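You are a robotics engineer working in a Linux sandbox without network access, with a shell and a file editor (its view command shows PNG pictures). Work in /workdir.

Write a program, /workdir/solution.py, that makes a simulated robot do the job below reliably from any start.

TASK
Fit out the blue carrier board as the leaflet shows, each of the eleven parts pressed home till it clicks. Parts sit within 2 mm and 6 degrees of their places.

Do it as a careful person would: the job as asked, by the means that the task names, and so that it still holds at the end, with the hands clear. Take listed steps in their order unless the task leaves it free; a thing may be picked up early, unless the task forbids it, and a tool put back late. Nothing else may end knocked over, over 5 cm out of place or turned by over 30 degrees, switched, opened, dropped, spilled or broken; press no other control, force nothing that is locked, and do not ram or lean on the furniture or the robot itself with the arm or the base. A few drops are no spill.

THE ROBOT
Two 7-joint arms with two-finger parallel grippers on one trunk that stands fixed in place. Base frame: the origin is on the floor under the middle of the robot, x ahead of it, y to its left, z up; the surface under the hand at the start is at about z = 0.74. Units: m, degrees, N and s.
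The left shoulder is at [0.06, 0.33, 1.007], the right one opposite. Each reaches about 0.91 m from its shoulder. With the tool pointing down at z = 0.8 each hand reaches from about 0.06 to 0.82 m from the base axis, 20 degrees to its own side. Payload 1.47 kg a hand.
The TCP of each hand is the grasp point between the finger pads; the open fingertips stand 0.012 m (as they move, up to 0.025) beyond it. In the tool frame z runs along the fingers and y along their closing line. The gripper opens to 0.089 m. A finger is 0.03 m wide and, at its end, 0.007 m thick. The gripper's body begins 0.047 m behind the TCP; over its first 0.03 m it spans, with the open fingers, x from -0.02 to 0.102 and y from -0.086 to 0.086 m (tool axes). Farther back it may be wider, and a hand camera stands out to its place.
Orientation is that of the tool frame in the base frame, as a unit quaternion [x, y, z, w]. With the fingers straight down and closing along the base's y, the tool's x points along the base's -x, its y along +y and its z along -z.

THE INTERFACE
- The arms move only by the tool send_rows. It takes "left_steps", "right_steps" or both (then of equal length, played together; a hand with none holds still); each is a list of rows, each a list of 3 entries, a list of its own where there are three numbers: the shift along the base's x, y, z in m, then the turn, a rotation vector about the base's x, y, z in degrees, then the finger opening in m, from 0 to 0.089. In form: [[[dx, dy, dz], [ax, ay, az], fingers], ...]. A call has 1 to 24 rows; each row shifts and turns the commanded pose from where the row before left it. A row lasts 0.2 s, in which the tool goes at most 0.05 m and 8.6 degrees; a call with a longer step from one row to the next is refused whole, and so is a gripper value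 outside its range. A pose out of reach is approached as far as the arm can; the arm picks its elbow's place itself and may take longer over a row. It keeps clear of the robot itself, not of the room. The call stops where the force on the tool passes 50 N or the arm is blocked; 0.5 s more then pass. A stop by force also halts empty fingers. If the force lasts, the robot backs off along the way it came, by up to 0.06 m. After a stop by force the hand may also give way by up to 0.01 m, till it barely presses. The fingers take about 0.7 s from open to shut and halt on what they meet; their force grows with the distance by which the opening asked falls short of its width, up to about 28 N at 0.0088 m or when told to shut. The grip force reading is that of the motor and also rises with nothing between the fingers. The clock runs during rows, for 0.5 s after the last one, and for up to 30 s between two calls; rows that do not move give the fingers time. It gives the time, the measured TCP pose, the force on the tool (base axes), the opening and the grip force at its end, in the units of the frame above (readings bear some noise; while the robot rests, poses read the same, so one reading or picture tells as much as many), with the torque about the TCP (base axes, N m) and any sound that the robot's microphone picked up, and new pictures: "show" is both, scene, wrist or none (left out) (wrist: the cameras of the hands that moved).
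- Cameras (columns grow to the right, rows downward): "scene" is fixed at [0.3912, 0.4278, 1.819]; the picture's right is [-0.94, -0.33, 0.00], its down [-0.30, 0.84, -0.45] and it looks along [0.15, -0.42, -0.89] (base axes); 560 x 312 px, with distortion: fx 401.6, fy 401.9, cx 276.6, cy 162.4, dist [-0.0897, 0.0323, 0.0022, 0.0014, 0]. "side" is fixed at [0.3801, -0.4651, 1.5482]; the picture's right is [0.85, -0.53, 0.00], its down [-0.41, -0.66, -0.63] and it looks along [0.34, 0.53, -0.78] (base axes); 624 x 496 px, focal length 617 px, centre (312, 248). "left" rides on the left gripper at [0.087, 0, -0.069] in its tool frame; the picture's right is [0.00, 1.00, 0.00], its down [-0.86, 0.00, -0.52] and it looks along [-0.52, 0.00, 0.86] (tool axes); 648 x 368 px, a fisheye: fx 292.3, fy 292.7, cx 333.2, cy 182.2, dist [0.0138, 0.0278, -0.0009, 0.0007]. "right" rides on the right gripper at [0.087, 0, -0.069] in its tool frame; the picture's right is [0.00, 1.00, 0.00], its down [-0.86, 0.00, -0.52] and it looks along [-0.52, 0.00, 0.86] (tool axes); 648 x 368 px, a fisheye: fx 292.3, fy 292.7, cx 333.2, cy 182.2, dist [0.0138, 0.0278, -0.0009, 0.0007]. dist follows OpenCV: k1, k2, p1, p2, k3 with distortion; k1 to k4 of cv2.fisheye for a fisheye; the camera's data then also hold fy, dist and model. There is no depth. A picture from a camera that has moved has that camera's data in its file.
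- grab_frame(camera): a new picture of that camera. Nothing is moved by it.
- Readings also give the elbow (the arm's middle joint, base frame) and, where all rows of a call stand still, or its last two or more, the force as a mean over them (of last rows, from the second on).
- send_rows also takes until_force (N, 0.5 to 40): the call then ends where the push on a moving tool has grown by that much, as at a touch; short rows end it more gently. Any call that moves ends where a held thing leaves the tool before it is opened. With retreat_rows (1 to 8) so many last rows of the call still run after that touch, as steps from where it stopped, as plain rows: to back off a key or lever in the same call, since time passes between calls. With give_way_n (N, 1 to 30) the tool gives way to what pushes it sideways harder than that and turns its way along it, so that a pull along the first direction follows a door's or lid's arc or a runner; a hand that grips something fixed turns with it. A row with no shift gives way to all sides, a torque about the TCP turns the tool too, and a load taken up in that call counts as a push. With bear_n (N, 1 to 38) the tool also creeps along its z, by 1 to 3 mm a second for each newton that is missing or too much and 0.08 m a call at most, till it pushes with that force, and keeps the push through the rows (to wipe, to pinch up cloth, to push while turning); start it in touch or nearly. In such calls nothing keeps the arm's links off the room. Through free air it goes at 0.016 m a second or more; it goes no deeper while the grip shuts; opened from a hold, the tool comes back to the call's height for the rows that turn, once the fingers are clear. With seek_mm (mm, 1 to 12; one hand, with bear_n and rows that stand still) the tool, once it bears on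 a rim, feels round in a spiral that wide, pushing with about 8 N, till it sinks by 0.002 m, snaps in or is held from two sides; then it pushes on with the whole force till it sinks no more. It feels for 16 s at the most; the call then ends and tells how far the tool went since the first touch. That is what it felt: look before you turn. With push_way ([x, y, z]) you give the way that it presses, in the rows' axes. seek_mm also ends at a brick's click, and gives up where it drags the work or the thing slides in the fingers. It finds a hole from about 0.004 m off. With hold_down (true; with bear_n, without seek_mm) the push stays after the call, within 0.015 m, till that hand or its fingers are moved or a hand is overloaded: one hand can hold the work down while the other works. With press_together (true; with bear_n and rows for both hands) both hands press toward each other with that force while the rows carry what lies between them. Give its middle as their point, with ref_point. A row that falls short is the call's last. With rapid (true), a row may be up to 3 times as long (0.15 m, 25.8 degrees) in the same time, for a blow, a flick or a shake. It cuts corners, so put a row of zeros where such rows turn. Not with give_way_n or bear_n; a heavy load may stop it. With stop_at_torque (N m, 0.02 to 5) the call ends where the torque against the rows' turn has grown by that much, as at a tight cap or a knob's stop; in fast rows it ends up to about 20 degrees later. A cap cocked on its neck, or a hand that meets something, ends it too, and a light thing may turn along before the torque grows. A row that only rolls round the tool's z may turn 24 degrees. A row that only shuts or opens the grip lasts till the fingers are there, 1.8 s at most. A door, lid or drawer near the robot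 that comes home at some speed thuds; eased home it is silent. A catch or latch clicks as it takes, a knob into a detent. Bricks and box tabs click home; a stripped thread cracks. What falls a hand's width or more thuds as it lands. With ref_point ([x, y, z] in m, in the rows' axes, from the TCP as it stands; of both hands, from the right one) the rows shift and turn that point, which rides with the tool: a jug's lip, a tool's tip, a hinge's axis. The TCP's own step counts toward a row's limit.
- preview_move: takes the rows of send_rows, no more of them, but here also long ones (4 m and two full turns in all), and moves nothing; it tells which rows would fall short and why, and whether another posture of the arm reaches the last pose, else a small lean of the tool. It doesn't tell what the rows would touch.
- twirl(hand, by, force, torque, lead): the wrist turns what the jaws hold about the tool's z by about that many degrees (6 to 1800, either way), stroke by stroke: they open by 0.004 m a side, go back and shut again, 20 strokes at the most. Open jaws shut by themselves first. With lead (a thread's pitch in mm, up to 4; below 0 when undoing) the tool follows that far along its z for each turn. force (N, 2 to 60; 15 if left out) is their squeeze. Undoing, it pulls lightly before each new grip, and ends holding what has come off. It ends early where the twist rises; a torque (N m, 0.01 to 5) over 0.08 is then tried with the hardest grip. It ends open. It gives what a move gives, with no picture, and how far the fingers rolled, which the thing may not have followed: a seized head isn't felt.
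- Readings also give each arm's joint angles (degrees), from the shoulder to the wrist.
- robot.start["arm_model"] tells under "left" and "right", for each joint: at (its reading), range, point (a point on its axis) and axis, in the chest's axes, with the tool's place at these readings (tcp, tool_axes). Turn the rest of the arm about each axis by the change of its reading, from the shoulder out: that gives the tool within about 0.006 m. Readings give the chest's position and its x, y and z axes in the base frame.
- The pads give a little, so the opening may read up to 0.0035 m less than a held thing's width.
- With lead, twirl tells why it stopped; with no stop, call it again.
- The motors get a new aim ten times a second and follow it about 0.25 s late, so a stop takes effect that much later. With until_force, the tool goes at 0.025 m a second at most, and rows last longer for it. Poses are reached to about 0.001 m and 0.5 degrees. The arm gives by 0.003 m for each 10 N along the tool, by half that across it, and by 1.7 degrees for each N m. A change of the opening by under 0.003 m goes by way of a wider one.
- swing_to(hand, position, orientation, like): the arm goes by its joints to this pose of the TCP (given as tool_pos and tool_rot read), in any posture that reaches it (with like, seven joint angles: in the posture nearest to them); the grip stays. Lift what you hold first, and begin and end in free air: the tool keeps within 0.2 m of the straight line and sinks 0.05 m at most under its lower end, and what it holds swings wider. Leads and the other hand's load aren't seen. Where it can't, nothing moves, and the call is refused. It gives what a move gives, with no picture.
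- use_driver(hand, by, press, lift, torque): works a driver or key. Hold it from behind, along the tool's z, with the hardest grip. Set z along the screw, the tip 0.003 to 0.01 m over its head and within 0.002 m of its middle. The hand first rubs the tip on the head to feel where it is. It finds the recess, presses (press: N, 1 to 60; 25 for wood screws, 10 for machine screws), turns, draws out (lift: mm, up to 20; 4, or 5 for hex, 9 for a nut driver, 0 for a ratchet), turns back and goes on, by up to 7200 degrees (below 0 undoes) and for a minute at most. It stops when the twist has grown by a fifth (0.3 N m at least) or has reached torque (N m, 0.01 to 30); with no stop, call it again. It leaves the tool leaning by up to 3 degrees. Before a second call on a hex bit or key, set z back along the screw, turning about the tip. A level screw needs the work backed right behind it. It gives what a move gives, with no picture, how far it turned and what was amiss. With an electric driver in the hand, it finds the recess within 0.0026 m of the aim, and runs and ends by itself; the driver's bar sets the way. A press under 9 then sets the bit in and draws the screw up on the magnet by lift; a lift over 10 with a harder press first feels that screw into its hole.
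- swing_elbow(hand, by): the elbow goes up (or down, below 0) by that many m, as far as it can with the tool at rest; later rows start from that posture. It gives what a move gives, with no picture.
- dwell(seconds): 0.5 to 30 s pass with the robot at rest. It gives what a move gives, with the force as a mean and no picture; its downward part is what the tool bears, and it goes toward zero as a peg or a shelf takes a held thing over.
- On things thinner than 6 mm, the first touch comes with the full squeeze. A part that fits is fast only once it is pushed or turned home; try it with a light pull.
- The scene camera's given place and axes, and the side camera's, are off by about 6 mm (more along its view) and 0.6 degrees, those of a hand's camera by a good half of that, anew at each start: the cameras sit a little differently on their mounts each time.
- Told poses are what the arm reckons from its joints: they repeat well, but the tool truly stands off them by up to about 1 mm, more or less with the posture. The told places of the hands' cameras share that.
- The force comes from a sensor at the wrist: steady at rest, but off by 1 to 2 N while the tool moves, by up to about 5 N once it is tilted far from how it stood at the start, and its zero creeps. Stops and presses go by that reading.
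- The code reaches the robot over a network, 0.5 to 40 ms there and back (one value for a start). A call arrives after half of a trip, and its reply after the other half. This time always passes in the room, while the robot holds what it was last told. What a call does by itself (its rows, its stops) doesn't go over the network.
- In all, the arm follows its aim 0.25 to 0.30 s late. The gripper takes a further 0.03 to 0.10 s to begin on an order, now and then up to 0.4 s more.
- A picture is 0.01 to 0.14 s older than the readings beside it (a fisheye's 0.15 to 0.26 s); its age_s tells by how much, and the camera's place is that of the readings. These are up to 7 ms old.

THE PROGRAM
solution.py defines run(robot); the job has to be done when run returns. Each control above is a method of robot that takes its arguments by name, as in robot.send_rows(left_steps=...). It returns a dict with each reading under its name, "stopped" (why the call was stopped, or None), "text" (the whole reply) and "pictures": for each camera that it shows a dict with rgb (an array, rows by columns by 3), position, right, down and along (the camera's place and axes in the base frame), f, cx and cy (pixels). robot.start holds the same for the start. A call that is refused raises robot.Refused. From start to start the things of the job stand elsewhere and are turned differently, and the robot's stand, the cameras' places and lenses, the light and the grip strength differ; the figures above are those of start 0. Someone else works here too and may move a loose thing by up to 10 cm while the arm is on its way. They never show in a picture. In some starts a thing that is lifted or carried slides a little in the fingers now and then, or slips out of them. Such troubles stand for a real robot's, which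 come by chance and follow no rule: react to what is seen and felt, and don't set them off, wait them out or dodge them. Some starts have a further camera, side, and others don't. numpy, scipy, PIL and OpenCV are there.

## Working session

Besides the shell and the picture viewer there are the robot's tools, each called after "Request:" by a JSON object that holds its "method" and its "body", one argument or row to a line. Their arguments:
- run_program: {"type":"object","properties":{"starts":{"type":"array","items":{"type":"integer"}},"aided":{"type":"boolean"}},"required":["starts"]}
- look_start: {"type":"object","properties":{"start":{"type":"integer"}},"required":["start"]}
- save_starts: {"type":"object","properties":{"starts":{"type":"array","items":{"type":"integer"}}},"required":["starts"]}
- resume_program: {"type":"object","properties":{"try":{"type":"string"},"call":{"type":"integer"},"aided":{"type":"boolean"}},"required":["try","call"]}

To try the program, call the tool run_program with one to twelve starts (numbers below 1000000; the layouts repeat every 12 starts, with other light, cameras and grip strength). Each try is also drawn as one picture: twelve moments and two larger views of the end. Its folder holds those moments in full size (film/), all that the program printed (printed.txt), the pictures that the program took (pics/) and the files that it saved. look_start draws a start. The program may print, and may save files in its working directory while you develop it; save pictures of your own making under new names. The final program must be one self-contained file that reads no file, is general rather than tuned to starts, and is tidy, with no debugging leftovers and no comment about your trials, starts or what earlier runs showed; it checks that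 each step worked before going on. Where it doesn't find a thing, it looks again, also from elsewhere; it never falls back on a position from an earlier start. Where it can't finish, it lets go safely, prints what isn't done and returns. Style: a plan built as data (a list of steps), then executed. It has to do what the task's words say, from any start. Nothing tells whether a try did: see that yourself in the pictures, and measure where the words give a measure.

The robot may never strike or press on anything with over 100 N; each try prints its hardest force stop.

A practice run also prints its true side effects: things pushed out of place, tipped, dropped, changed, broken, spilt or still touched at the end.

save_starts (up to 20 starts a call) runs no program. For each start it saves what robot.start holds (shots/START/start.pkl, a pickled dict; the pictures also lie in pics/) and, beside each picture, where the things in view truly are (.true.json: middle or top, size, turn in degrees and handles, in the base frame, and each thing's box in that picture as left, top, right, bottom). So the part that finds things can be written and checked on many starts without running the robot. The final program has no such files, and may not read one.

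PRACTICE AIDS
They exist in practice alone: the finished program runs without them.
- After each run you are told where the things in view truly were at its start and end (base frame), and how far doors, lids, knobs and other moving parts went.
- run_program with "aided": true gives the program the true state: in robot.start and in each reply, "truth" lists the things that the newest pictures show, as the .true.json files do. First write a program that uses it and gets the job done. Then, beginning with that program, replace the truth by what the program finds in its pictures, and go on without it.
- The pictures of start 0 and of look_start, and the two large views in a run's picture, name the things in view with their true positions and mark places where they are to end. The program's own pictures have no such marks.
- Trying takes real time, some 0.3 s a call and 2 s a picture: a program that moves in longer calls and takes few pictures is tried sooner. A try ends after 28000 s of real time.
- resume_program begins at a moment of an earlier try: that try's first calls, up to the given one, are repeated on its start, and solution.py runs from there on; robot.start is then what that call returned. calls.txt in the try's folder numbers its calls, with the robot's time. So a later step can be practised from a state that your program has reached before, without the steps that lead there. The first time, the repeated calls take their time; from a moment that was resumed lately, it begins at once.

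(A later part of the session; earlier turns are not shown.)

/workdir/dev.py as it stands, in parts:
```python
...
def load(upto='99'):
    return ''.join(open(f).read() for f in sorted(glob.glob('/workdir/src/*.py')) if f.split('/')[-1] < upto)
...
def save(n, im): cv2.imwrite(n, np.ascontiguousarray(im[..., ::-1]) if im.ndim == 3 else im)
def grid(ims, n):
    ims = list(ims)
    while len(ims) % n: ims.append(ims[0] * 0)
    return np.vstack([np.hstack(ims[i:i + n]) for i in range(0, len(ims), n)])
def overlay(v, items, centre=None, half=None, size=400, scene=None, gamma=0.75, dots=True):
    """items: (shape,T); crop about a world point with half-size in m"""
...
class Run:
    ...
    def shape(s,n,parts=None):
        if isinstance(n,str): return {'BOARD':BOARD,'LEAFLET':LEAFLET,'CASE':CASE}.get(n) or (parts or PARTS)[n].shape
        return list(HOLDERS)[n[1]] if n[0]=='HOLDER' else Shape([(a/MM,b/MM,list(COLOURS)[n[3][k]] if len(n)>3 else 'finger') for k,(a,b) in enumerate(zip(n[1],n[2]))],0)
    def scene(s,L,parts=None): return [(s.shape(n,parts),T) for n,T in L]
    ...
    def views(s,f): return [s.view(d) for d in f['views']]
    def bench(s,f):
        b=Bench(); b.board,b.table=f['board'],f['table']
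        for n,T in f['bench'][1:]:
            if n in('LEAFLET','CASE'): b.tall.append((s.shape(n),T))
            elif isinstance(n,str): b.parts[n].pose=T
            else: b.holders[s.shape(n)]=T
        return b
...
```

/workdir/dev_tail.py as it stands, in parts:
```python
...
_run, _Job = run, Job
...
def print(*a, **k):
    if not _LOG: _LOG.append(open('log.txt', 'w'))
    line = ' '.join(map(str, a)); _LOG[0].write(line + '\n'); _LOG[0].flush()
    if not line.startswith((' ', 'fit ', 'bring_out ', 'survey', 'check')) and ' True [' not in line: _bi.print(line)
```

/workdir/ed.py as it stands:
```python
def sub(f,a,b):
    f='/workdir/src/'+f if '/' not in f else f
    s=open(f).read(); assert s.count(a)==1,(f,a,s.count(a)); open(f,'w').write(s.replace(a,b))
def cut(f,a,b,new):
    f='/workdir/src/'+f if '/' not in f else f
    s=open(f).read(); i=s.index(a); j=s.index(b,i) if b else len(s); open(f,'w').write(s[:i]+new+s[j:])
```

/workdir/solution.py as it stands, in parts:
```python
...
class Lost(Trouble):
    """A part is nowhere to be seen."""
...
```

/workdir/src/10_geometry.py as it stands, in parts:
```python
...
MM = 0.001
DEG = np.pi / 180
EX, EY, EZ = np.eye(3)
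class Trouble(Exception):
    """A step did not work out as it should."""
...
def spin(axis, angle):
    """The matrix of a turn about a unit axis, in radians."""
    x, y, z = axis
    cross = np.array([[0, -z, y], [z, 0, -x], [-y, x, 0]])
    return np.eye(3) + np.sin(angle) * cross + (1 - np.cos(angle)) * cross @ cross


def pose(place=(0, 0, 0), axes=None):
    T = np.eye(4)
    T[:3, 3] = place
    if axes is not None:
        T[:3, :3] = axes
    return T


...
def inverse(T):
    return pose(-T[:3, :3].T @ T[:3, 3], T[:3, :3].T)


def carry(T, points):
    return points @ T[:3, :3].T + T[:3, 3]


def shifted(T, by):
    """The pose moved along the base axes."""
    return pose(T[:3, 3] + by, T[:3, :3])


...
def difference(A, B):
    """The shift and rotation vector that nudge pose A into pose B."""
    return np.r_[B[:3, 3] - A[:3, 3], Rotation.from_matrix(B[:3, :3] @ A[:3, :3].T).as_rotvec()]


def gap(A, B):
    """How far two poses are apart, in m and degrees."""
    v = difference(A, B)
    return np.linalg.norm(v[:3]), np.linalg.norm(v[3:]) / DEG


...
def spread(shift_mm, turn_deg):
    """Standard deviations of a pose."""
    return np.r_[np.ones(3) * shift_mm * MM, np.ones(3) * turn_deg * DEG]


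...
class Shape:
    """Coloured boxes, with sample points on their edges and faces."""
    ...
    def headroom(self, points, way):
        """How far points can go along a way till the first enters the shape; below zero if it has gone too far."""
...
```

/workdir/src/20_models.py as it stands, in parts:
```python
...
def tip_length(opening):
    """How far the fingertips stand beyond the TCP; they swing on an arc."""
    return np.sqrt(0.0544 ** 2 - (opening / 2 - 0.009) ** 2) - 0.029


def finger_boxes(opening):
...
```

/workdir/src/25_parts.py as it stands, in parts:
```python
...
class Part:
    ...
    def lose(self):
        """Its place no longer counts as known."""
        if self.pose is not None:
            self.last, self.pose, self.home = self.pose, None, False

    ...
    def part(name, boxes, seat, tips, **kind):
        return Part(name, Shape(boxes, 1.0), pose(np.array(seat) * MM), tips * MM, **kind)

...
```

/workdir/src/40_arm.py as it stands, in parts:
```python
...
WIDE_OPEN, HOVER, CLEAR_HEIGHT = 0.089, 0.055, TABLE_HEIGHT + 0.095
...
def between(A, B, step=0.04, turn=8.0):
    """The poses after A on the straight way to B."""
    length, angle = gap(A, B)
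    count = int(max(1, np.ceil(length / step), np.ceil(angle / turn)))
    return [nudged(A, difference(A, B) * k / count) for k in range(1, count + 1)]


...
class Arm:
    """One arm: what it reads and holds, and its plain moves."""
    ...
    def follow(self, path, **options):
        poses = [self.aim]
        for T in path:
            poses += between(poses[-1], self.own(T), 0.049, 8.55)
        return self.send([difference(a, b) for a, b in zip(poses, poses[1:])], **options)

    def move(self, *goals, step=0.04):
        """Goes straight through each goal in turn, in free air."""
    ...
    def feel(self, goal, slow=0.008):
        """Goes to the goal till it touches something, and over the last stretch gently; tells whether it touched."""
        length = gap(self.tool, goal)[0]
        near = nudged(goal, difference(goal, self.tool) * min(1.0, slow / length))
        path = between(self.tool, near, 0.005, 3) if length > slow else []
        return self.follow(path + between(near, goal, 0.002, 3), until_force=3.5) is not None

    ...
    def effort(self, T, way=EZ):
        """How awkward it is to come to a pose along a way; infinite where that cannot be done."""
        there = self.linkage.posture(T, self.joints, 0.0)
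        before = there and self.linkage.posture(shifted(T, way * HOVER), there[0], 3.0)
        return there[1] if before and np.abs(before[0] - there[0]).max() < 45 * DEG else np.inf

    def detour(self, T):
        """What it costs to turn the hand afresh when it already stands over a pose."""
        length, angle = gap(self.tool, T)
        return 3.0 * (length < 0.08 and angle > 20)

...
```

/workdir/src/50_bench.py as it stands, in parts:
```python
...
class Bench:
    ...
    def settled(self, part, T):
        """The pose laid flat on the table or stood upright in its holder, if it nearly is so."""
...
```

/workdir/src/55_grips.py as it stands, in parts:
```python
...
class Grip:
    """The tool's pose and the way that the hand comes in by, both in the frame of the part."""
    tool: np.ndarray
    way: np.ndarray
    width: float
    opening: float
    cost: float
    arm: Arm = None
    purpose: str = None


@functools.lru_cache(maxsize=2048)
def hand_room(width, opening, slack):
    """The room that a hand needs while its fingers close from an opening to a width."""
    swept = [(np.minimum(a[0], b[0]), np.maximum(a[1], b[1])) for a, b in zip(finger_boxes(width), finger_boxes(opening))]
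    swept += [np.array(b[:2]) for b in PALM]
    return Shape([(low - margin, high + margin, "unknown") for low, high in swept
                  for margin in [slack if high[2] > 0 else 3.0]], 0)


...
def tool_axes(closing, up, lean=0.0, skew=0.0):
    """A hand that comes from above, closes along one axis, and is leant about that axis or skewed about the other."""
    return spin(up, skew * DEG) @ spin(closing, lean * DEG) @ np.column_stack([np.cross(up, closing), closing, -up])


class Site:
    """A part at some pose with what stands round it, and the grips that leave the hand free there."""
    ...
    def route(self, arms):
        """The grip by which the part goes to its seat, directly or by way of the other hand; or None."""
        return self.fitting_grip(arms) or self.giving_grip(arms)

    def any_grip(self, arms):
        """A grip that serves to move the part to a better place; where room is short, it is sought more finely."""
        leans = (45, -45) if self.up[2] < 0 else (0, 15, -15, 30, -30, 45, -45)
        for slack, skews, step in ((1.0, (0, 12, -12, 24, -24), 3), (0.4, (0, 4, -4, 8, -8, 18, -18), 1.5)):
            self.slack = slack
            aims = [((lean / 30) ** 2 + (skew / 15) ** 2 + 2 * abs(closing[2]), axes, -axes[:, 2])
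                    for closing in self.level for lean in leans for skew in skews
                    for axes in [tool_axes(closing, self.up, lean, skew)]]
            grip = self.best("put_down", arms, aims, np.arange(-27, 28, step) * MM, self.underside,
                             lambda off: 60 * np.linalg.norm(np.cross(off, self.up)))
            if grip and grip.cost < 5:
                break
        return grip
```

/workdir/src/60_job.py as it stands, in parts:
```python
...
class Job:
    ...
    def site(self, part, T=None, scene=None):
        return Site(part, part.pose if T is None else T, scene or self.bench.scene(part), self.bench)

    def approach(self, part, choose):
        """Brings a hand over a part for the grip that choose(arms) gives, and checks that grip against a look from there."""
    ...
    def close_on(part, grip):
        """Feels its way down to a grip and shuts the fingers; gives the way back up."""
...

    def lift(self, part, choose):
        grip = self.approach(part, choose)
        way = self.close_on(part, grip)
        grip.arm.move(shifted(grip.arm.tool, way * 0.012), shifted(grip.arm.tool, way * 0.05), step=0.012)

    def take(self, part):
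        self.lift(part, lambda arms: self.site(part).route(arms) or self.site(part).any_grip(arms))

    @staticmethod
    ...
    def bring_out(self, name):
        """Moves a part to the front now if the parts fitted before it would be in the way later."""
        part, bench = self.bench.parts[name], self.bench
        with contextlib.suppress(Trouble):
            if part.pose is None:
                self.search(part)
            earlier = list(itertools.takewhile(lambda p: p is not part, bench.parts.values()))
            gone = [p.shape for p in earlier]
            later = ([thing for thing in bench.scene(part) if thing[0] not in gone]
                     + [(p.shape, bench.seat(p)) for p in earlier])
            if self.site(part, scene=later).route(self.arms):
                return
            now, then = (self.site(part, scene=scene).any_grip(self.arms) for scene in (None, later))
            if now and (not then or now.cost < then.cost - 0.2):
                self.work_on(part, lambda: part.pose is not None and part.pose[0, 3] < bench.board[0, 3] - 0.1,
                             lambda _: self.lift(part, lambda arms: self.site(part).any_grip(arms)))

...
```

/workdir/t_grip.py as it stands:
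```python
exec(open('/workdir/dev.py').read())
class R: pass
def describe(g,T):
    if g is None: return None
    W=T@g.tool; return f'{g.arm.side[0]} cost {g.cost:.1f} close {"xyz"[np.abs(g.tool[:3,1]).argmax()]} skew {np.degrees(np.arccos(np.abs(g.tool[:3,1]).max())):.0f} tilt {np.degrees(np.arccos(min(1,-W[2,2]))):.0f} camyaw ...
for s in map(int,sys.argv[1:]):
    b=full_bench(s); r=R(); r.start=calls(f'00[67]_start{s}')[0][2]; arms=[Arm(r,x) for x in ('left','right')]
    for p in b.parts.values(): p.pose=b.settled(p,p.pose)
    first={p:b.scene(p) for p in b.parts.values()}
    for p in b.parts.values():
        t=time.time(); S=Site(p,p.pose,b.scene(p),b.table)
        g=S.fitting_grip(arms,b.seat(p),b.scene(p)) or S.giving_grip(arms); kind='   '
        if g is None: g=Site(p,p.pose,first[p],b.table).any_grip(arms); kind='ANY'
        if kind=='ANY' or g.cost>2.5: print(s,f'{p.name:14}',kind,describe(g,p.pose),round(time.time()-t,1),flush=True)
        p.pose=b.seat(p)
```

```bash
cd /workdir && cat src/10_geometry.py src/20_models.py; cat dev_tail.py dev_rest.py build.sh
```

```text
"""Fits out the carrier board: finds the eleven parts, stands up those that lie, and presses each home."""
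import contextlib
import functools
import itertools
from dataclasses import dataclass, field

import cv2
import numpy as np
from scipy import ndimage
from scipy.spatial.transform import Rotation

MM = 0.001
DEG = np.pi / 180
EX, EY, EZ = np.eye(3)


class Trouble(Exception):
    """A step did not work out as it should."""
    weight = 1


class Lost(Trouble):
    """A part is nowhere to be seen."""
    weight = 5


# ---------------------------------------------------------------- poses (4 x 4 matrices)

def spin(axis, angle):
    """The matrix of a turn about a unit axis, in radians."""
    x, y, z = axis
    cross = np.array([[0, -z, y], [z, 0, -x], [-y, x, 0]])
    return np.eye(3) + np.sin(angle) * cross + (1 - np.cos(angle)) * cross @ cross


def pose(place=(0, 0, 0), axes=None):
    T = np.eye(4)
    T[:3, 3] = place
    if axes is not None:
        T[:3, :3] = axes
    return T


def turned(axis, degrees):
    return pose(axes=spin(axis, degrees * DEG))


def inverse(T):
    return pose(-T[:3, :3].T @ T[:3, 3], T[:3, :3].T)


def carry(T, points):
    return points @ T[:3, :3].T + T[:3, 3]


def shifted(T, by):
    """The pose moved along the base axes."""
    return pose(T[:3, 3] + by, T[:3, :3])


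def twist(v):
    """The pose given by a shift and a rotation vector."""
    angle = np.linalg.norm(v[3:])
    return pose(v[:3], spin(v[3:] / angle, angle) if angle > 1e-12 else None)


def nudged(T, v):
    """The pose shifted and turned about its own origin, along the outer axes."""
    return pose(T[:3, 3] + v[:3], twist(v)[:3, :3] @ T[:3, :3])


def difference(A, B):
    """The shift and rotation vector that nudge pose A into pose B."""
    return np.r_[B[:3, 3] - A[:3, 3], Rotation.from_matrix(B[:3, :3] @ A[:3, :3].T).as_rotvec()]


def gap(A, B):
    """How far two poses are apart, in m and degrees."""
    v = difference(A, B)
    return np.linalg.norm(v[:3]), np.linalg.norm(v[3:]) / DEG


def coincide(A, B, length, degrees):
    return bool(np.all(np.array(gap(A, B)) < (length, degrees)))


def unit(v):
    return v / (np.linalg.norm(v, axis=-1, keepdims=True) + 1e-12)


def aligned(T, pivot, direction):
    """The pose turned about a point of its own till its nearest axis lies along a direction."""
    parts = direction @ T[:3, :3]
    axis = np.abs(parts).argmax()
    normal = np.cross(T[:3, axis] * np.sign(parts[axis]), direction)
    R = spin(unit(normal), np.arcsin(np.linalg.norm(normal))) @ T[:3, :3]
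    return pose(carry(T, pivot) - R @ pivot, R)


def spread(shift_mm, turn_deg):
    """Standard deviations of a pose."""
    return np.r_[np.ones(3) * shift_mm * MM, np.ones(3) * turn_deg * DEG]


# ---------------------------------------------------------------- shapes

COLOURS = {
    "table": (190, 190, 190), "pcb": (72, 93, 142), "black": (46, 46, 46), "chip": (75, 74, 74),
    "cream": (225, 218, 200), "white": (240, 245, 250), "steel": (160, 160, 160), "mirror": (200, 202, 205),
    "red": (200, 80, 70), "yellow": (225, 205, 90), "green": (85, 160, 90), "orange": (225, 145, 85),
    "blue": (85, 126, 205), "purple": (145, 98, 172), "grey": (150, 149, 148), "gold": (185, 155, 85),
    "copper": (165, 102, 66), "wood": (207, 163, 109), "card": (66, 108, 72), "navy": (61, 82, 138),
    "finger": (35, 34, 33), "coin": (180, 180, 180), "unknown": (128, 128, 128),
}
PAINT = {name: index for index, name in enumerate(COLOURS)}
SHADES = np.log((np.array(list(COLOURS.values())) + 12) / 202.0)
TINT = unit(np.array([[2, -1, -1], [0, 1, -1]])).T


def box(x, y, z, colour):
    """A box in mm; x and y are each a (from, to) pair or a width about zero."""
    x, y = [(-a / 2, a / 2) if np.isscalar(a) else a for a in (x, y)]
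    return (x[0], y[0], z[0]), (x[1], y[1], z[1]), colour


def about(middle, width):
    return middle - width / 2, middle + width / 2


class Shape:
    """Coloured boxes, with sample points on their edges and faces."""

    def __init__(self, boxes, step=1.5):
        self.low = np.array([b[0] for b in boxes]) * MM
        self.high = np.array([b[1] for b in boxes]) * MM
        self.paint = np.array([PAINT[b[2]] for b in boxes])
        self.bounds = np.array([self.low.min(0), self.high.max(0)])
        self.middle = self.bounds.mean(0)
        self.radius = np.linalg.norm(self.bounds[1] - self.middle)
        self.corners = np.array([c for a, b in zip(self.low, self.high) for c in itertools.product(*zip(a, b))])
        if step:
            self.edges, self.ways = self._sample_edges(step * MM)
            self.faces = self._sample_faces(2 * step * MM)
            self.girth = min(len(self.edges), 8 * np.ptp(self.bounds, axis=0).sum() / (step * MM))

    @staticmethod
    def _ticks(a, b, step):
        count = max(1, round((b - a) / step))
        return a + (np.arange(count) + 0.5) * (b - a) / count

    def _sample_edges(self, step):
        points, ways = [], []
        for low, high in zip(self.low, self.high):
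            for axis in np.flatnonzero(high - low > step):
                spans = list(zip(low, high))
                spans[axis] = self._ticks(low[axis], high[axis], step)
                new = list(itertools.product(*spans))
                points += new
                ways += [np.eye(3)[axis]] * len(new)
        return np.array(points), np.array(ways)

    def _sample_faces(self, step):
        points = []
        for low, high in zip(self.low, self.high):
            for axis in range(3):
                spans = [self._ticks(a, b, step) for a, b in zip(low, high)]
                spans[axis] = (low[axis], high[axis])
                points += itertools.product(*spans)
        return np.array(points)

    def hit(self, eye, rays):
        """Distance, paint and face axis where unit rays first meet the shape."""
        scale = 1 / np.where(np.abs(rays) < 1e-9, 1e-9, rays)
        entry, near, far = [], -np.inf, np.inf
        for axis in range(3):
            a = np.outer(scale[:, axis], self.low[:, axis] - eye[axis])
            b = np.outer(scale[:, axis], self.high[:, axis] - eye[axis])
            entry.append(np.minimum(a, b))
            near, far = np.maximum(near, entry[-1]), np.minimum(far, np.maximum(a, b))
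        near[(near > far) | (near < 0)] = np.inf
        rows, first = np.arange(len(rays)), near.argmin(1)
        return near[rows, first], self.paint[first], np.argmax([e[rows, first] for e in entry], 0)

    def headroom(self, points, way):
        """How far points can go along a way till the first enters the shape; below zero if it has gone too far."""
        scale = 1 / np.where(np.abs(way) < 1e-9, 1e-9, way)
        near, far = -np.inf, np.inf
        for axis in range(3):
            a, b = (np.subtract.outer(side[:, axis], points[:, axis]) * scale[axis] for side in (self.low, self.high))
            near, far = np.maximum(near, np.minimum(a, b)), np.minimum(far, np.maximum(a, b))
        return near[near < far].min(initial=np.inf)

    def clearance(self, points):
        """The distance of each point from the shape; below zero inside it."""
        out = np.maximum(self.low - points[:, None], points[:, None] - self.high)
        return (np.linalg.norm(np.maximum(out, 0), axis=2) + np.minimum(out.max(2), 0)).min(1)


def within_reach(shape, T, point, reach):
    return np.linalg.norm(carry(T, shape.middle) - point) < shape.radius + reach


def trace(scene, eye, points):
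    """Distance, paint and a face tag of what is seen toward each point; a scene lists (shape, pose)."""
    rays = unit(points - eye)
    depth = np.full(len(rays), np.inf)
    paint, tag = np.full(len(rays), PAINT["table"]), np.full(len(rays), -1)
    for index, (shape, T) in enumerate(scene):
        to_middle = carry(T, shape.middle) - eye
        near = np.flatnonzero(to_middle @ to_middle - (rays @ to_middle) ** 2 < shape.radius ** 2)
        if len(near):
            distance, colour, axis = shape.hit(carry(inverse(T), eye), rays[near] @ T[:3, :3])
            first = distance < depth[near]
            near = near[first]
            depth[near], paint[near], tag[near] = distance[first], colour[first], (index * 3 + axis)[first]
    return depth, paint, tag


# ---------------------------------------------------------------- the hand

CAMERA = pose((0.087, 0, -0.069), np.array([[0, 1, 0], [-0.8562, 0, -0.5166], [-0.5166, 0, 0.8562]]).T)
DOWN = np.diag([-1.0, 1.0, -1.0])
PALM = [box((-25, 35), 106, (-170, -45), "unknown"), box((-58, -25), 80, (-170, -78), "unknown"),
        box((35, 102), 64, (-110, -47), "unknown")]


def tip_length(opening):
    """How far the fingertips stand beyond the TCP; they swing on an arc."""
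    return np.sqrt(0.0544 ** 2 - (opening / 2 - 0.009) ** 2) - 0.029


def finger_boxes(opening):
    tip, half = tip_length(opening) / MM, opening / 2 / MM
    boxes = []
    for sign in (-1, 1):
        def span(a, b):
            return sorted((sign * (half + a), sign * (half + b)))
        boxes += [box(28.4, span(0, 1.5), (tip - 37.6, tip), "finger"),
                  box(30, span(1.5, 7.7), (tip - 38, tip), "finger"),
                  box(19, span(7.7, 12.8), (tip - 38, tip - 8), "finger"),
                  box(32, span(1, 20), (tip - 56, tip - 37), "unknown"),
                  box(32, span(max(-8, 6 - half), 42), (tip - 80, tip - 49), "unknown")]
    return boxes


# ---------------------------------------------------------------- the bench

def board_boxes():
    boxes = [box(229, 171, (-1.6, 0), "pcb")]
    for y in (60, 20, -20, -60):
        boxes += [box(about(70, 72), about(y, 9.4), (0, 9), "black"),
                  box(about(-8, 12.4), about(y, 12.4), (0, 0.05), "chip")]
    boxes += [box(about(-84, 45.2), about(60, 9.8), (0, 9.5), "cream"),
              box(about(-92, 24), about(20, 17), (0, 10.3), "black"),
              box(about(-92, 21.8), about(-20, 8), (0, 10.3), "black"),
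              box(about(-92, 21.8), about(-60, 8), (0, 10.3), "black"),
              box(about(-47, 23.2), about(-20, 8.6), (0, 8.4), "cream"),
              box(about(-47, 13.7), about(-60, 7.4), (0, 9.4), "steel"),
              box(about(-50, 23.8), about(26, 23.8), (0, 1.5), "mirror"),
              box((-67.5, -65.2), about(26, 35), (0, 3.5), "black"), box((-34.8, -32.5), about(26, 35), (0, 3.5), "black"),
              box(about(-50, 35), (8.5, 10.8), (0, 3.5), "black"), box(about(-50, 35), (41.2, 43.5), (0, 3.5), "black"),
              box(229, (85.5, 91.4), (-20, 0.2), "steel"), box(229, (-91.4, -85.5), (-20, 0.2), "steel"),
              box(229, (91, 103), (-20, -18), "steel"), box(229, (-103, -91), (-20, -18), "steel")]
    return boxes


TABLE_HEIGHT, BOARD_HEIGHT, HOLDER_HEIGHT = 0.74, 0.02, 0.014
BOARD = Shape(board_boxes(), 3)
UNDER_BOARD = Shape([box(210, 171, (-25, 0), "unknown")], 0)
HOLDERS = {Shape([box(length, 72, (0, HOLDER_HEIGHT / MM), "wood")], 3): slots
           for length, slots in ((275, (-92, -2.5, 2.5, 92)), (140, (-40, 40)))}
LEAFLET = Shape([box((0, 3), 420, (0, 14), "white"), box((0, 3), (-210, -203), (14, 90), "white"),
                 box((0, 3), (203, 210), (14, 90), "white"), box((0, 3), 406, (14, 90), "unknown"),
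                 box((0, 3), 420, (90, 300), "unknown")], 5)
CASE = Shape([box(93, 34, (0, 82), "cream")], 3)




# ----- recording of fits and searches (dev)
import pickle as _pk, sys as _sys
_PARTS = {}
def _name(shape):
    if shape is BOARD: return 'BOARD'
    if shape is LEAFLET: return 'LEAFLET'
    if shape is CASE: return 'CASE'
    if shape in HOLDERS: return ('HOLDER', list(HOLDERS).index(shape))
    return _PARTS.get(id(shape)) or ('BOXES', shape.low, shape.high, shape.paint)
def _scene(scene): return [(_name(s), T) for s, T in scene]
def _view(v): return dict(n=v.n, side=v.side, opening=v.opening, mount=v.lens.mount, frame=v.lens.frame, offset=v.offset, others=_scene(v.others))
def hook(job, count, out):
    f = open(out, 'wb'); _PARTS.update({id(p.shape): p.name for p in job.bench.parts.values()})
    def put(**k): _pk.dump(dict(k, n=count(), board=job.bench.board, table=job.bench.table, bench=_scene(job.bench.scene())), f); f.flush()
    for arm in job.arms:
        def look(arm=arm, plain=arm.look):
            v = plain(); v.n, v.side = count(), arm.side
            return v
        arm.look = look
    plain_fit = globals().setdefault('_plain_fit_in_hand', fit_in_hand)
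    def in_hand(views, shape, T, tool, scene=[]):
        m = plain_fit(views, shape, T, tool)
        put(kind=_sys._getframe(1).f_code.co_name, part=_name(shape), views=[_view(v) for v in views], T=T, tool=tool, scene=_scene(scene), got=m.pose, edges=m.edges)
        return m
    globals()['fit_in_hand'] = in_hand
    b = job.bench
    def find(part, views, chart, *a, plain=b.find, **k):
        m = plain(part, views, chart, *a, **k)
        put(kind='find', part=part.name, views=[_view(v) for v in views], chart=(chart.low, chart.size, chart.cell), got=m.pose, edges=m.edges, colour=m.colour, last=part.last)
        return m
    b.find = find
    def refine(part, views, T, *a, plain=b.refine, **k):
        m = plain(part, views, T, *a, **k); by = _sys._getframe(1).f_code.co_name
        if by in ('glance', 'confirm'): put(kind=by, part=part.name, views=[_view(v) for v in views], T=T, got=m.pose, edges=m.edges, colour=m.colour)
        return m
    b.refine = refine


# ======================= development hooks
import pickle as _pickle, time as _time, base64 as _b64, zlib as _zlib
np.set_printoptions(precision=4, suppress=True, linewidth=170)
class Recorder:
    def __init__(s, robot):
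        s._r = robot; s.start = robot.start; s.Refused = robot.Refused; s.n = 0; s.t = 0
        s._f = open('calls.pkl', 'wb'); _pickle.dump(('start', {}, robot.start), s._f)
    def __getattr__(s, name):
        def call(**kw):
            try: out = getattr(s._r, name)(**kw)
            except s.Refused as e:
                _pickle.dump((name, kw, str(e)), s._f); print('REFUSED', name, e); raise
            s.n += 1; s.t = out.get('t', s.t)
            _pickle.dump((name, kw, out), s._f); s._f.flush()
            extra = [l for l in out['text'].split('\n') if not l.startswith(('t:', 'left_', 'right_', 'chest', 'taken', 'left joints', 'right joints', '[{', 'stopped in row', 'heard: snap')) and l]
            if extra: print(f'   #{s.n} {name}:', ' | '.join(extra)[:330])
            return out
        return call
def job_state(job):
    b = job.bench
    return dict(table=b.table, board=b.board, holders=[b.holders.get(h) for h in HOLDERS], tall=[(s is LEAFLET, T) for s, T in b.tall],
                parts={k: (p.pose, p.last, p.home, p.clicked) for k, p in b.parts.items()}, arms=[(a.lens.mount, a.lens.frame, a.offsets, a.asked) for a in job.arms],
                extra={k: getattr(b, k) for k in ('clutter',) if hasattr(b, k)})
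def set_state(job, st):
    b = job.bench; b.table, b.board = st['table'], st['board']; b.holders = {h: T for h, T in zip(HOLDERS, st['holders']) if T is not None}
    b.tall = [(LEAFLET if l else CASE, T) for l, T in st['tall']]
    for k, v in st['parts'].items(): b.parts[k].pose, b.parts[k].last, b.parts[k].home, b.parts[k].clicked = v
    for a, v in zip(job.arms, st['arms']): a.lens.mount, a.lens.frame, a.offsets, a.asked = v; a.offsets = list(np.reshape(a.offsets, (-1, 3))[:1] * 0) if np.ndim(a.offsets) == 1 else a.offsets
    for k, v in st.get('extra', {}).items(): setattr(b, k, v)
RESUME = None
_run, _Job = run, Job
class Job(_Job):
    def __init__(self, robot):
        super().__init__(robot); self._rec = robot; self._t0 = _time.time(); self._states = {}; hook(self, lambda: robot.n, 'fits.pkl')
        if RESUME: set_state(self, _pickle.loads(_zlib.decompress(_b64.b64decode(RESUME))))
        for step in {s[0] for s in PLAN}: setattr(self, step, self._wrap(step, getattr(self, step)))
    def _wrap(self, step, f):
        def g(*a):
            print(f'  [call {self._rec.n} t {self._rec.t:.0f} real {_time.time() - self._t0:.0f}]')
            if self.bench.board is not None:
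                self._states[(step, *a)] = (self._rec.n, job_state(self)); _pickle.dump(self._states, open('states.pkl', 'wb'))
            return f(*a)
        return g
def run(robot):
    _run(Recorder(robot))
import builtins as _bi
_LOG = []
def print(*a, **k):
    if not _LOG: _LOG.append(open('log.txt', 'w'))
    line = ' '.join(map(str, a)); _LOG[0].write(line + '\n'); _LOG[0].flush()
    if not line.startswith((' ', 'fit ', 'bring_out ', 'survey', 'check')) and ' True [' not in line: _bi.print(line)


# ----- resume a clean run: the parts named in LEFT are still to fit, the others count as seated
LEFT = ['red fuse']; MOST = 6
PLAN = [("survey",)] + [("fit", n) for n in LEFT]
_stock = _Job.take_stock
def take_stock(self, views, parts, *a):
    if not self.bench.first_views:
        for p in self.bench.parts.values():
            if p.name not in LEFT: p.pose = p.last = self.bench.seat(p); p.clicked = p.home = True
        parts = [self.bench.parts[n] for n in LEFT]
    return _stock(self, views, parts, *a)
_Job.take_stock = take_stock
_rec = _Job.recover; _n = [0]
def recover(self, part, afresh):
    _n[0] += 1
    if _n[0] > MOST: raise Lost('enough')
    return _rec(self, part, afresh)
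_Job.recover = recover
#!/bin/bash
# build.sh [extra files]: src + extras -> solution.py; with no extras the lines marked "# dev" are left out
cd /workdir
if [ $# = 0 ]; then cat src/*.py | grep -v '# dev$' > solution.py; else cat src/*.py "$@" > solution.py; fi
python3 -m py_compile solution.py && wc -l solution.py
```

```bash
cd /workdir && cat src/50_bench.py
```

```text
# ---------------------------------------------------------------- calibration

def fit_mount(views):
    """Fits a camera's mount to the edges of its own fingers."""
    fingers, lens = Shape(finger_boxes(views[0].opening), 2), views[0].lens
    outlines, tries = [Outline(view, fingers, view.tool, []) for view in views], []

    def locate(v):
        return [inverse(CAMERA @ twist(v))] * len(views)

    for shift in itertools.product((-5, 0, 5), (-5, 0, 5), (-13, -6.5, 0, 6.5, 13)):
        mount = adjust(outlines, locate, np.r_[shift, 0, 0, 0] * MM, spread((3.5, 3.5, 6), 0.3), (8, 6, 4, 3, 2))
        tries.append((sum(outline.support(locate(mount)[0])[0] for outline in outlines), mount))
    lens.mount = max(tries, key=lambda entry: entry[0])[1]


def calibrate(views, board):
    """Fits one camera's mount and the board's pose together; gives that pose and how well it agrees."""
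    fingers, lens = Shape(finger_boxes(views[0].opening), 2), views[0].lens
    deviations = np.r_[spread((3.5, 3.5, 6), 0.5), spread((8, 8, 3), (0.15, 0.15, 3)),
                       np.tile(spread(0.2, 0.06), len(views))]
    values = np.r_[lens.mount, np.zeros(len(deviations) - 6)]

    def locate(v):
        on_board = [inverse(nudged(view.told, v[12 + 6 * k:18 + 6 * k]) @ twist(v[:6])) @ nudged(board, v[6:12])
                    for k, view in enumerate(views)]
        return on_board + [inverse(CAMERA @ twist(v[:6]))] * len(views)

    for reaches in ((8, 6, 4), (4, 3, 2), (2, 1.5)):
        outlines = [Outline(view, BOARD, nudged(board, values[6:12]), view.scene) for view in views]
        outlines += [Outline(view, fingers, view.tool, []) for view in views]
        values = adjust(outlines, locate, values, deviations, reaches)
        lens.mount = values[:6]
    for view, offset in zip(views, values[12:].reshape(-1, 6)):
        view.offset = offset
    found, due = sum(outline.support(local) for outline, local in zip(outlines[:len(views)], locate(values)))
    return nudged(board, values[6:12]), found / due


# ---------------------------------------------------------------- what is known of the bench

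SIDES_UP = [turned(EX, 90), turned(EX, -90), pose(), turned(EX, 180), turned(EY, 90), turned(EY, -90)]
LOOSE = spread((2, 2, 1), (4, 4, 5))
SETTLED = spread((2, 2, 0.5), (1.5, 1.5, 5))
STANDING = spread((1.5, 1.5, 0.2), (1, 1, 2))
NO_MATCH = Match(None, 0.0, 0.0, 0.0)


def levelled(T):
    return pose(T[:3, 3], spin(EZ, np.arctan2(T[1, 0], T[0, 0])))


def resting(shape, T, floor):
    """The pose raised or lowered till the shape touches a level floor."""
    return shifted(T, EZ * (floor - carry(T, shape.corners)[:, 2].min()))


def best_of(matches):
    return max(matches, key=lambda match: match.evidence, default=NO_MATCH)


class Bench:
    """The board, the holders, the tall things nearby and the parts, as far as they have been seen."""

    def __init__(self):
        self.parts = make_parts()
        self.table, self.board, self.holders, self.tall = TABLE_HEIGHT, None, {}, []
        self.clutter, self.first_views, self.first_scene = np.zeros((0, 3)), [], []

    def scene(self, but=None):
        return ([(BOARD, self.board)] + list(self.holders.items()) + self.tall
                + [(p.shape, p.pose) for p in self.parts.values() if p.pose is not None and p is not but])

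    def seat(self, part):
        return self.board @ part.seat

    def find_board(self, views):
        chart = Chart(views, [], (0.58, 0), 0.4, 3 * MM)
        guesses = chart.search(BOARD, [pose(EZ * (self.table + BOARD_HEIGHT))], range(0, 360, 3), count=3)
        best = best_of(fit(views, BOARD, T @ turned(EZ, turn), [], spread((8, 8, 4), (0.5, 0.5, 3)), (10, 7, 5, 3, 2))
                       for T in guesses for turn in (0, 180))
        self.board = levelled(best.pose) if best.merit > 0.17 else None
        return self.board is not None

    def register(self, groups):
        """Calibrates each hand's views and brings both arms into one frame, with the board level in it."""
        boards = []
        for views in groups:
            views[0].lens.frame = pose()
            board, agreement = calibrate(views, self.board)
            if agreement < 0.4:
                raise Trouble("the board's edges do not agree between the views")
            boards.append(board)
        self.board = levelled(nudged(boards[0], difference(*boards) / 2))
        self.table = self.board[2, 3] - BOARD_HEIGHT
        for views, board in zip(groups, boards):
            views[0].lens.frame = self.board @ inverse(board)

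    def find_things(self, shape, stance, yaws, views, chart, others, enough=0.17):
        """Matches for something that stands on the table, clear of the others, with the best first."""
        guesses = chart.search(shape, [shifted(stance, EZ * self.table)], yaws, count=16,
                               allowed=lambda T: not self.clashes(shape, T, others))
        matches = [fit(self.best_views(views, shape, T, others), shape, T, others,
                       spread((8, 8, 0.3), (0.1, 0.1, 3)), (10, 7, 5, 3, 2)) for T in guesses]
        return sorted((match for match in matches if match.merit > enough), key=lambda match: -match.merit)

    def find_holders(self, views, chart):
        """Places the holders that the views show."""
        for shape in HOLDERS:
            others = [(BOARD, self.board)] + [thing for thing in self.holders.items() if thing[0] is not shape]
            for match in self.find_things(shape, pose(), range(0, 180, 2), views, chart, others)[:1]:
                self.holders[shape] = match.pose

    def find_tall_things(self, views, chart):
        """Places the leaflet on its stand and the cases, which face the robot and which the hands have to keep off."""
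        for shape, stance, most, enough in ((LEAFLET, pose(EZ * 5 * MM) @ turned(EY, 30), 1, 0.17), (CASE, pose(), 2, 0.21)):
            matches = self.find_things(shape, stance, range(-20, 21), views, chart, self.scene(), enough)
            self.tall += [(shape, match.pose) for match in matches[:most]]

    def find_clutter(self, views):
        """Points where the views agree on something coloured or dark that is none of the known things."""
        marks = []
        for view in views:
            shades = view.shades(view.image)
            stuff = (np.linalg.norm(shades @ TINT, axis=2) > 0.3) | (shades.mean(2) < -1.0)
            marks.append(np.where(stuff, 1, -4) * (view.free_range(view.scene + self.scene()) > 8))
        ticks = np.arange(-0.36, 0.36, 2.5 * MM)
        points = np.array(list(itertools.product(ticks, ticks, [-BOARD_HEIGHT])))
        points, tops = carry(self.board, points[UNDER_BOARD.clearance(points) > 0.013]), []
        for layer in range(12):
            points = points + EZ * 3 * MM
            filled = sum(ndimage.map_coordinates(mark, view.project(points).T[::-1], order=0)
                         for view, mark in zip(views, marks)) >= 2
            tops.append(points[~filled & (layer > 0)])
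            points = points[filled]
        self.clutter = np.concatenate(tops + [points])

    def remember(self, views):
        """Keeps the first views and what they showed, to tell the parts from other things later."""
        self.first_views, self.first_scene = views, self.scene()
        for part in self.parts.values():
            part.first = None if part.pose is None else self.refine(part, views, part.pose)

    def stood_there(self, part, match):
        """Whether a match is some other thing, which the first views show there while they show the part elsewhere."""
        shape = part.shape
        if (not part.first or min(part.first.merit, match.merit) < 0.08 or self.seated(part, match.pose)
                or within_reach(shape, part.first.pose, carry(match.pose, shape.middle), shape.radius)):
            return False
        others = [thing for thing in self.first_scene if thing[0] is not shape]
        before = fit(self.best_views(self.first_views, shape, match.pose, others), shape, match.pose, others,
                     LOOSE, (3, 2, 1.5))
        return before.merit > 0.3 * match.merit and before.evidence < part.first.evidence

    def clashes(self, shape, T, others):
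        """Whether the body of a shape would lie inside the table or another thing."""
        points = carry(T, shape.faces[shape.faces[:, 2] >= 0][::3])
        points += 0.15 * (points.mean(0) - points)
        return (points[:, 2].min() < self.table - 0.003
                or any((other.clearance(carry(inverse(at), points)) < -0.0005).mean() > 0.1
                       for other, at in [(UNDER_BOARD, self.board)] + others
                       if within_reach(other, at, points[0], shape.radius * 2)))

    @staticmethod
    def best_views(views, shape, T, others, count=4):
        """The views that show most of a shape."""
        points = carry(T, shape.faces[::max(1, len(shape.faces) // 25)])
        worth = []
        for view in views:
            distance = np.linalg.norm(points - view.eye, axis=1)
            clear = trace(view.scene + others, view.eye, points)[0] > distance - 0.003
            worth.append((clear * view.inside(view.project(points))
                          * np.abs(view.eye[2] - points[:, 2]) / distance ** 3).sum())
        return [views[k] for k in np.argsort(worth)[::-1][:count] if worth[k] > 0.2 * max(worth)]

    def in_holder(self, T):
        return T[2, 2] > 0.99 and abs(T[2, 3] - self.table - HOLDER_HEIGHT) < 0.002

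    def settled(self, part, T):
        """The pose laid flat on the table or stood upright in its holder, if it nearly is so."""
        flat = aligned(T, part.body.middle, EZ)
        if self.in_holder(T):
            return shifted(flat, EZ * (self.table + HOLDER_HEIGHT - flat[2, 3]))
        lying = resting(part.shape, flat, self.table)
        points = carry(shifted(lying, EZ * 0.6 * MM), part.shape.edges)
        propped = any(shape.clearance(carry(inverse(at), points)).min() < -0.4 * MM for shape, at in self.scene(part))
        return lying if gap(T, flat)[1] < (4 if propped else 10) and abs(lying[2, 3] - flat[2, 3]) < 2.5 * MM else T

    def seated(self, part, T):
        """Whether a part that has clicked is still seen in its seat."""
        return part.clicked and any(np.all(np.abs(difference(seat, T)) < spread((2.5, 2.5, 4.5), 7))
                                    for seat in part.alike(self.seat(part)))

    def confirm(self, part, views, seat):
        """Whether the views show the part in its seat; if not, its place counts as unknown."""
        ways = [seat @ T for T in part.turns if T[2, 2] > 0] if part.reversible else [seat]
        match = best_of(self.refine(part, views, T, spread((0.3, 0.3, 2), (1, 2, 0.5))) for T in ways)
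        print(f"  {part.name} seated: {match.edges:.2f} {match.colour:.2f}", match.merit and (difference(seat, match.pose) / spread(1, 1)).round(1))  # dev
        part.home = match.merit > 0.08 and self.seated(part, match.pose)
        part.pose, part.last = seat if part.home else None, seat
        return part.home

    def refine(self, part, views, T, deviations=LOOSE):
        others = self.scene(part)
        close = len(views) == 1
        views = self.best_views(views, part.shape, T, others)
        match = fit(views, part.shape, T, others, STANDING if self.in_holder(T) else deviations, (4, 3, 2, 1.5), close)
        if any(colour_agreement(views, kin.shape, match.pose, others) > match.colour for kin in self.parts.values()
               if kin is not part and match.merit > 0.08 and np.array_equal(kin.shape.low, part.shape.low)):
            return NO_MATCH
        match.colour *= 0.75 ** min(2, sum(gap(match.pose, missed)[0] < 0.01 for missed, _ in part.misses))
        return NO_MATCH if self.clashes(part.shape, match.pose, others) else match

    def polish(self, part, views, match, deviations=LOOSE):
        """The best of a match and its look-alikes: the part turned over, turned round, or shifted by one of its ribs."""
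        alikes = [T for T in part.turns if T[2, 2] > 0 or not self.in_holder(match.pose)]
        alikes += [pose(EX * x) for x in (-part.rib, part.rib) if x]
        for _ in range(4):
            rival = best_of(self.refine(part, views, match.pose @ T, deviations) for T in alikes)
            if rival.evidence <= 1.02 * match.evidence:
                break
            match = rival
        return match

    def glance(self, part, view):
        """The part's pose in one close view, or None; a weak match counts only if it bears out what was known."""
        plain = self.refine(part, [view], part.pose, SETTLED)
        if not plain.merit:
            return None
        best = self.polish(part, [view], plain, SETTLED)
        print(f"  seen from above: {plain.edges:.2f} {plain.colour:.2f} {best.edges:.2f} {best.colour:.2f}", (difference(part.pose, best.pose) / spread(1, 1)).round(1))  # dev
        if best.edges > 0.5 and min(best.merit / plain.merit, best.evidence / plain.evidence) > 1.1:
            return self.settled(part, best.pose)
        if coincide(part.pose, plain.pose, 3 * MM, 5):
            credible = plain.merit > 0.08 or plain.edges > 0.25
        else:
            credible = plain.merit > 0.08 and plain.edges > 0.48
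        return self.settled(part, plain.pose) if credible else None

    def guesses(self, part, chart):
        """Batches of poses that a part may have, likeliest first, each with the evidence that settles the matter."""
        def allowed(T):
            return not self.clashes(part.shape, T, self.scene(part))

        def on_chart(stances, floor):
            return chart.search(part.shape, [resting(part.shape, T, floor) for T in stances], range(0, 360, 6),
                                count=8, allowed=allowed)

        if part.last is not None:
            yield [part.last] + [shifted(self.seat(part), EZ * rise) for rise in (0, 0.003, 0.006)], 0.27
        if part.slotted:
            slots = [T @ pose((x * MM, y * MM, HOLDER_HEIGHT))
                     for shape, T in self.holders.items() for x in HOLDERS[shape] for y in (-21, 21)]
            yield [T @ turned(EZ, yaw) for T in slots for yaw in (0, 180) if allowed(T)], 0.13
            yield chart.search(part.shape, [pose(EZ * (self.table + HOLDER_HEIGHT))], range(0, 360, 4),
                               allowed=allowed), 0.22
        usual = [SIDES_UP[k] for k in part.stances]
        leaning, steep = ([turned(axis, angle) @ T for T in usual for axis in (EX, EY) for angle in (-tilt, tilt)]
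                          for tilt in (25, 55))
        unusual = [T for k, T in enumerate(SIDES_UP) if k not in part.stances]
        for height, stances in ((0, usual), (0, leaning), (0, unusual), (BOARD_HEIGHT, usual + leaning + unusual),
                                (HOLDER_HEIGHT, usual), (BOARD_HEIGHT + 0.009, usual), (0, steep)):
            yield on_chart(stances, self.table + height), 0.33

    def find(self, part, views, chart):
        """The best match for a part in a holder or on the chart."""
        best = NO_MATCH
        for guesses, enough in self.guesses(part, chart):
            matches = [self.refine(part, views, T) for T in guesses]
            matches = sorted((match for match in matches if not self.stood_there(part, match)),
                             key=lambda match: -match.evidence)
            matches = [self.polish(part, views, match) for match in matches[:2]
                       if match.evidence > max(0.05, 0.75 * matches[0].evidence)]
            best = best_of([best] + [match for match in matches if not self.stood_there(part, match)])
            if best.evidence > enough:
                break
        return best
```

```bash
cd /workdir && cat > /tmp/e1.py <<'EOF'
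import sys; sys.path.insert(0,'/workdir')
from ed import sub, cut
G='/workdir/src/55_grips.py'; J='/workdir/src/60_job.py'
sub(G,'''    purpose: str = None
''','''    purpose: str = None
    draw: np.ndarray = None
''')
sub(G,'''            if grip and grip.cost < 5:
                break
        return grip
''','''            if grip and grip.cost < 5:
                break
        return grip

    def fingertips(self, arms):
        """Where the shut fingertips can bear on a part that lies flat on the table, to draw it into the open."""
        def room(shift):
            return np.linalg.norm(np.cross(self.points - body.middle - shift, self.up), axis=1).min(initial=1)

        body, hand, grips = self.part.body, hand_room(0.0, 0.0, 1.5), []
        ways = [spin(self.up, yaw * DEG) @ self.level[0] for yaw in range(0, 360, 15)]
        draw = 0.03 * max(ways, key=lambda way: sum(room(way * length) for length in (0.005, 0.015, 0.03)))
        top = body.middle + self.up * (self.size @ np.abs(self.up)) / 2
        if (room(draw) < room(0) + 0.015 or self.pose[2, :3] @ self.up < 0.995
                or carry(self.pose, body.corners)[:, 2].min() > self.bench.table + 2 * MM
                or sum(grip.purpose == "draw_out" for _, grip in self.part.misses) > 1):
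            return None
        for closing, x, y in itertools.product(ways, np.arange(-10, 11, 5) * MM, np.arange(-4, 5, 2) * MM):
            tool = pose(top, tool_axes(closing, self.up)) @ pose((x, y, -tip_length(0.0)))
            path = [shifted(tool, draw * share) for share in (0, 0.5, 1)]
            if all(hand.headroom(carry(inverse(T), self.points), -EZ) > 3 * MM for T in path):
                grips += [Grip(tool, self.up, 0.0, 0.0, np.hypot(100 * x, 250 * y) + arm.detour(self.pose @ tool)
                               + sum(arm.effort(self.pose @ T) for T in path[::2]) / 4, arm, "draw_out", draw)
                          for arm in arms]
        return min((grip for grip in grips if grip.cost < np.inf), key=lambda grip: grip.cost, default=None)

    def way_out(self, arms):
        """What frees a part that has no route: a fair grip, else the fingertips, else whatever grip there is."""
        grip = self.any_grip(arms)
        return grip if grip and grip.cost < 3.7 else self.fingertips(arms) or grip
''')
sub(J,'''    def lift(self, part, choose):
        grip = self.approach(part, choose)
        way = self.close_on(part, grip)
        grip.arm.move(shifted(grip.arm.tool, way * 0.012), shifted(grip.arm.tool, way * 0.05), step=0.012)

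    def take(self, part):
        self.lift(part, lambda arms: self.site(part).route(arms) or self.site(part).any_grip(arms))
''','''    @staticmethod
    def draw_out(part, grip):
        """Sets the shut fingertips on a part and slides it along the table; it has to be found again afterwards."""
        arm, goal = grip.arm, part.pose @ grip.tool
        part.misses.append((part.pose, grip))
        arm.move(shifted(goal, EZ * 0.03))
        on_part = arm.feel(shifted(goal, -EZ * 4 * MM), 0.012) and gap(arm.tool, goal)[0] < 3 * MM
        print(f"  {arm.side} fingertips {grip.cost:.1f}", on_part, (difference(goal, arm.tool) / spread(1, 1)).round(1), arm.force.round(1))  # dev
        if on_part:
            draw = part.pose[:3, :3] @ grip.draw
            arm.follow(between(arm.tool, shifted(arm.tool, draw), 0.004), bear_n=5)
            print("  drawn", (difference(goal, arm.tool) / spread(1, 1)).round(1), arm.force.round(1))  # dev
            arm.aim, part.pose = arm.reading, shifted(part.pose, draw)
        part.lose()
        arm.move(shifted(arm.tool, EZ * HOVER))
        if not on_part:
            raise Trouble(f"the fingertips did not come down on the {part.name}")

    def pick(self, part, choose):
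        """Lifts a part, or draws it into the open, as choose(arms) has it."""
        grip = self.approach(part, choose)
        if grip.purpose == "draw_out":
            self.draw_out(part, grip)
        else:
            way = self.close_on(part, grip)
            grip.arm.move(shifted(grip.arm.tool, way * 0.012), shifted(grip.arm.tool, way * 0.05), step=0.012)

    def take(self, part):
        self.pick(part, lambda arms: self.site(part).route(arms) or self.site(part).way_out(arms))
''')
sub(J,'''lambda _: self.lift(part, lambda arms: self.site(part).any_grip(arms)))''','''lambda _: self.pick(part, lambda arms: self.site(part).any_grip(arms)))''')
EOF
python3 /tmp/e1.py && cat > t_tips.py <<'EOF'
exec(open('/workdir/dev.py').read())
exec(open('/workdir/t_grip.py').read().split('for s in')[0].split('class R: pass')[1])
ims=[]
for a in sys.argv[1:]:
    run,nm,n=a.split(':'); R=Run(run); r=type('R',(),{})(); r.start=R.C[0][2]; arms=[Arm(r,x) for x in ('left','right')]
    f=[f for f in R.F if f['part']==nm and f['kind']=='glance' and f['n']>=int(n)][0]; b=R.bench(f); p=b.parts[nm]; T=b.settled(p,f['got']); v=R.views(f)[0]
    b.clutter=list(pickle.load(open(R.dir+'/states.pkl','rb')).values())[0][1]['extra']['clutter']
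    S=Site(p,T,b.scene(p),b); t=time.time(); g=S.fingertips(arms); print(a,f['n'],g and g.purpose,describe(g,T),g and T[:3,:3]@g.draw,round(time.time()-t,1))
    if not g: continue
    F=Shape(finger_boxes(g.width)[:3]+finger_boxes(g.width)[5:8],1.5)
    ims+=[overlay(v,[(p.shape,T),(F,T@g.tool)],carry(T,p.shape.middle),0.045,390,scene=[])]
save('v/a.png',grid(ims,4))
EOF
timeout 500 python3 t_tips.py "027_start547:red fuse:541" "023_start319:red fuse:573" "025_start422:red fuse:60" "023_start323:blue fuse:60" "023_start322:red fuse:470" "023_start316:red fuse:95"
```

```text
027_start547:red fuse:541 544 draw_out r cost 1.0 close z skew 15 tilt 0 camyaw -22 w 0/0 tcp [ -9.7 -27.7   4.9] [-0.0298  0.0036 -0.    ] 0.6
023_start319:red fuse:573 573 draw_out r cost 1.0 close z skew 0 tilt 0 camyaw 144 w 0/0 tcp [10.  27.7  7.5] [-0.0298  0.0034  0.    ] 0.8
025_start422:red fuse:60 65 None None None 0.0
023_start323:blue fuse:60 67 None None None 0.0
023_start322:red fuse:470 478 draw_out r cost 0.5 close z skew 15 tilt 0 camyaw 155 w 0/0 tcp [  4.8 -27.7   8.8] [-0.0272  0.0127  0.    ] 1.6
023_start316:red fuse:95 100 None None None 1.3
```

View /workdir/v/a.png

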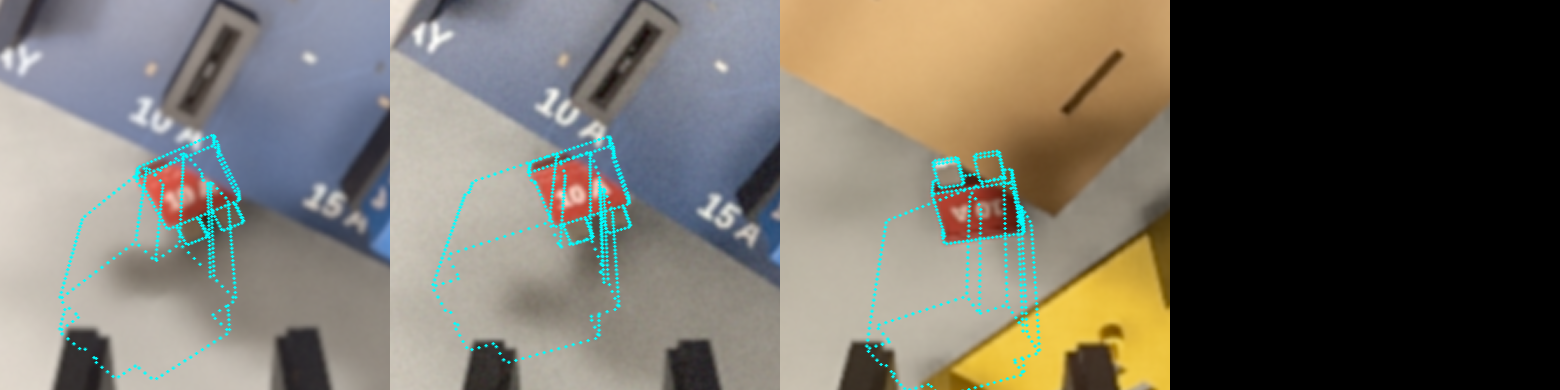

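```bash
cd /workdir && cat > dev_one.py <<'EOF'


PLAN = [("survey",), ("fit", "red fuse")]
_rec = _Job.recover; _n = [0]
def recover(self, part, afresh):
    _n[0] += 1
    if _n[0] > 3: raise Lost('enough')
    return _rec(self, part, afresh)
_Job.recover = recover
EOF
./build.sh dev_tail.py dev_one.py
```

```text
2030 solution.py
```

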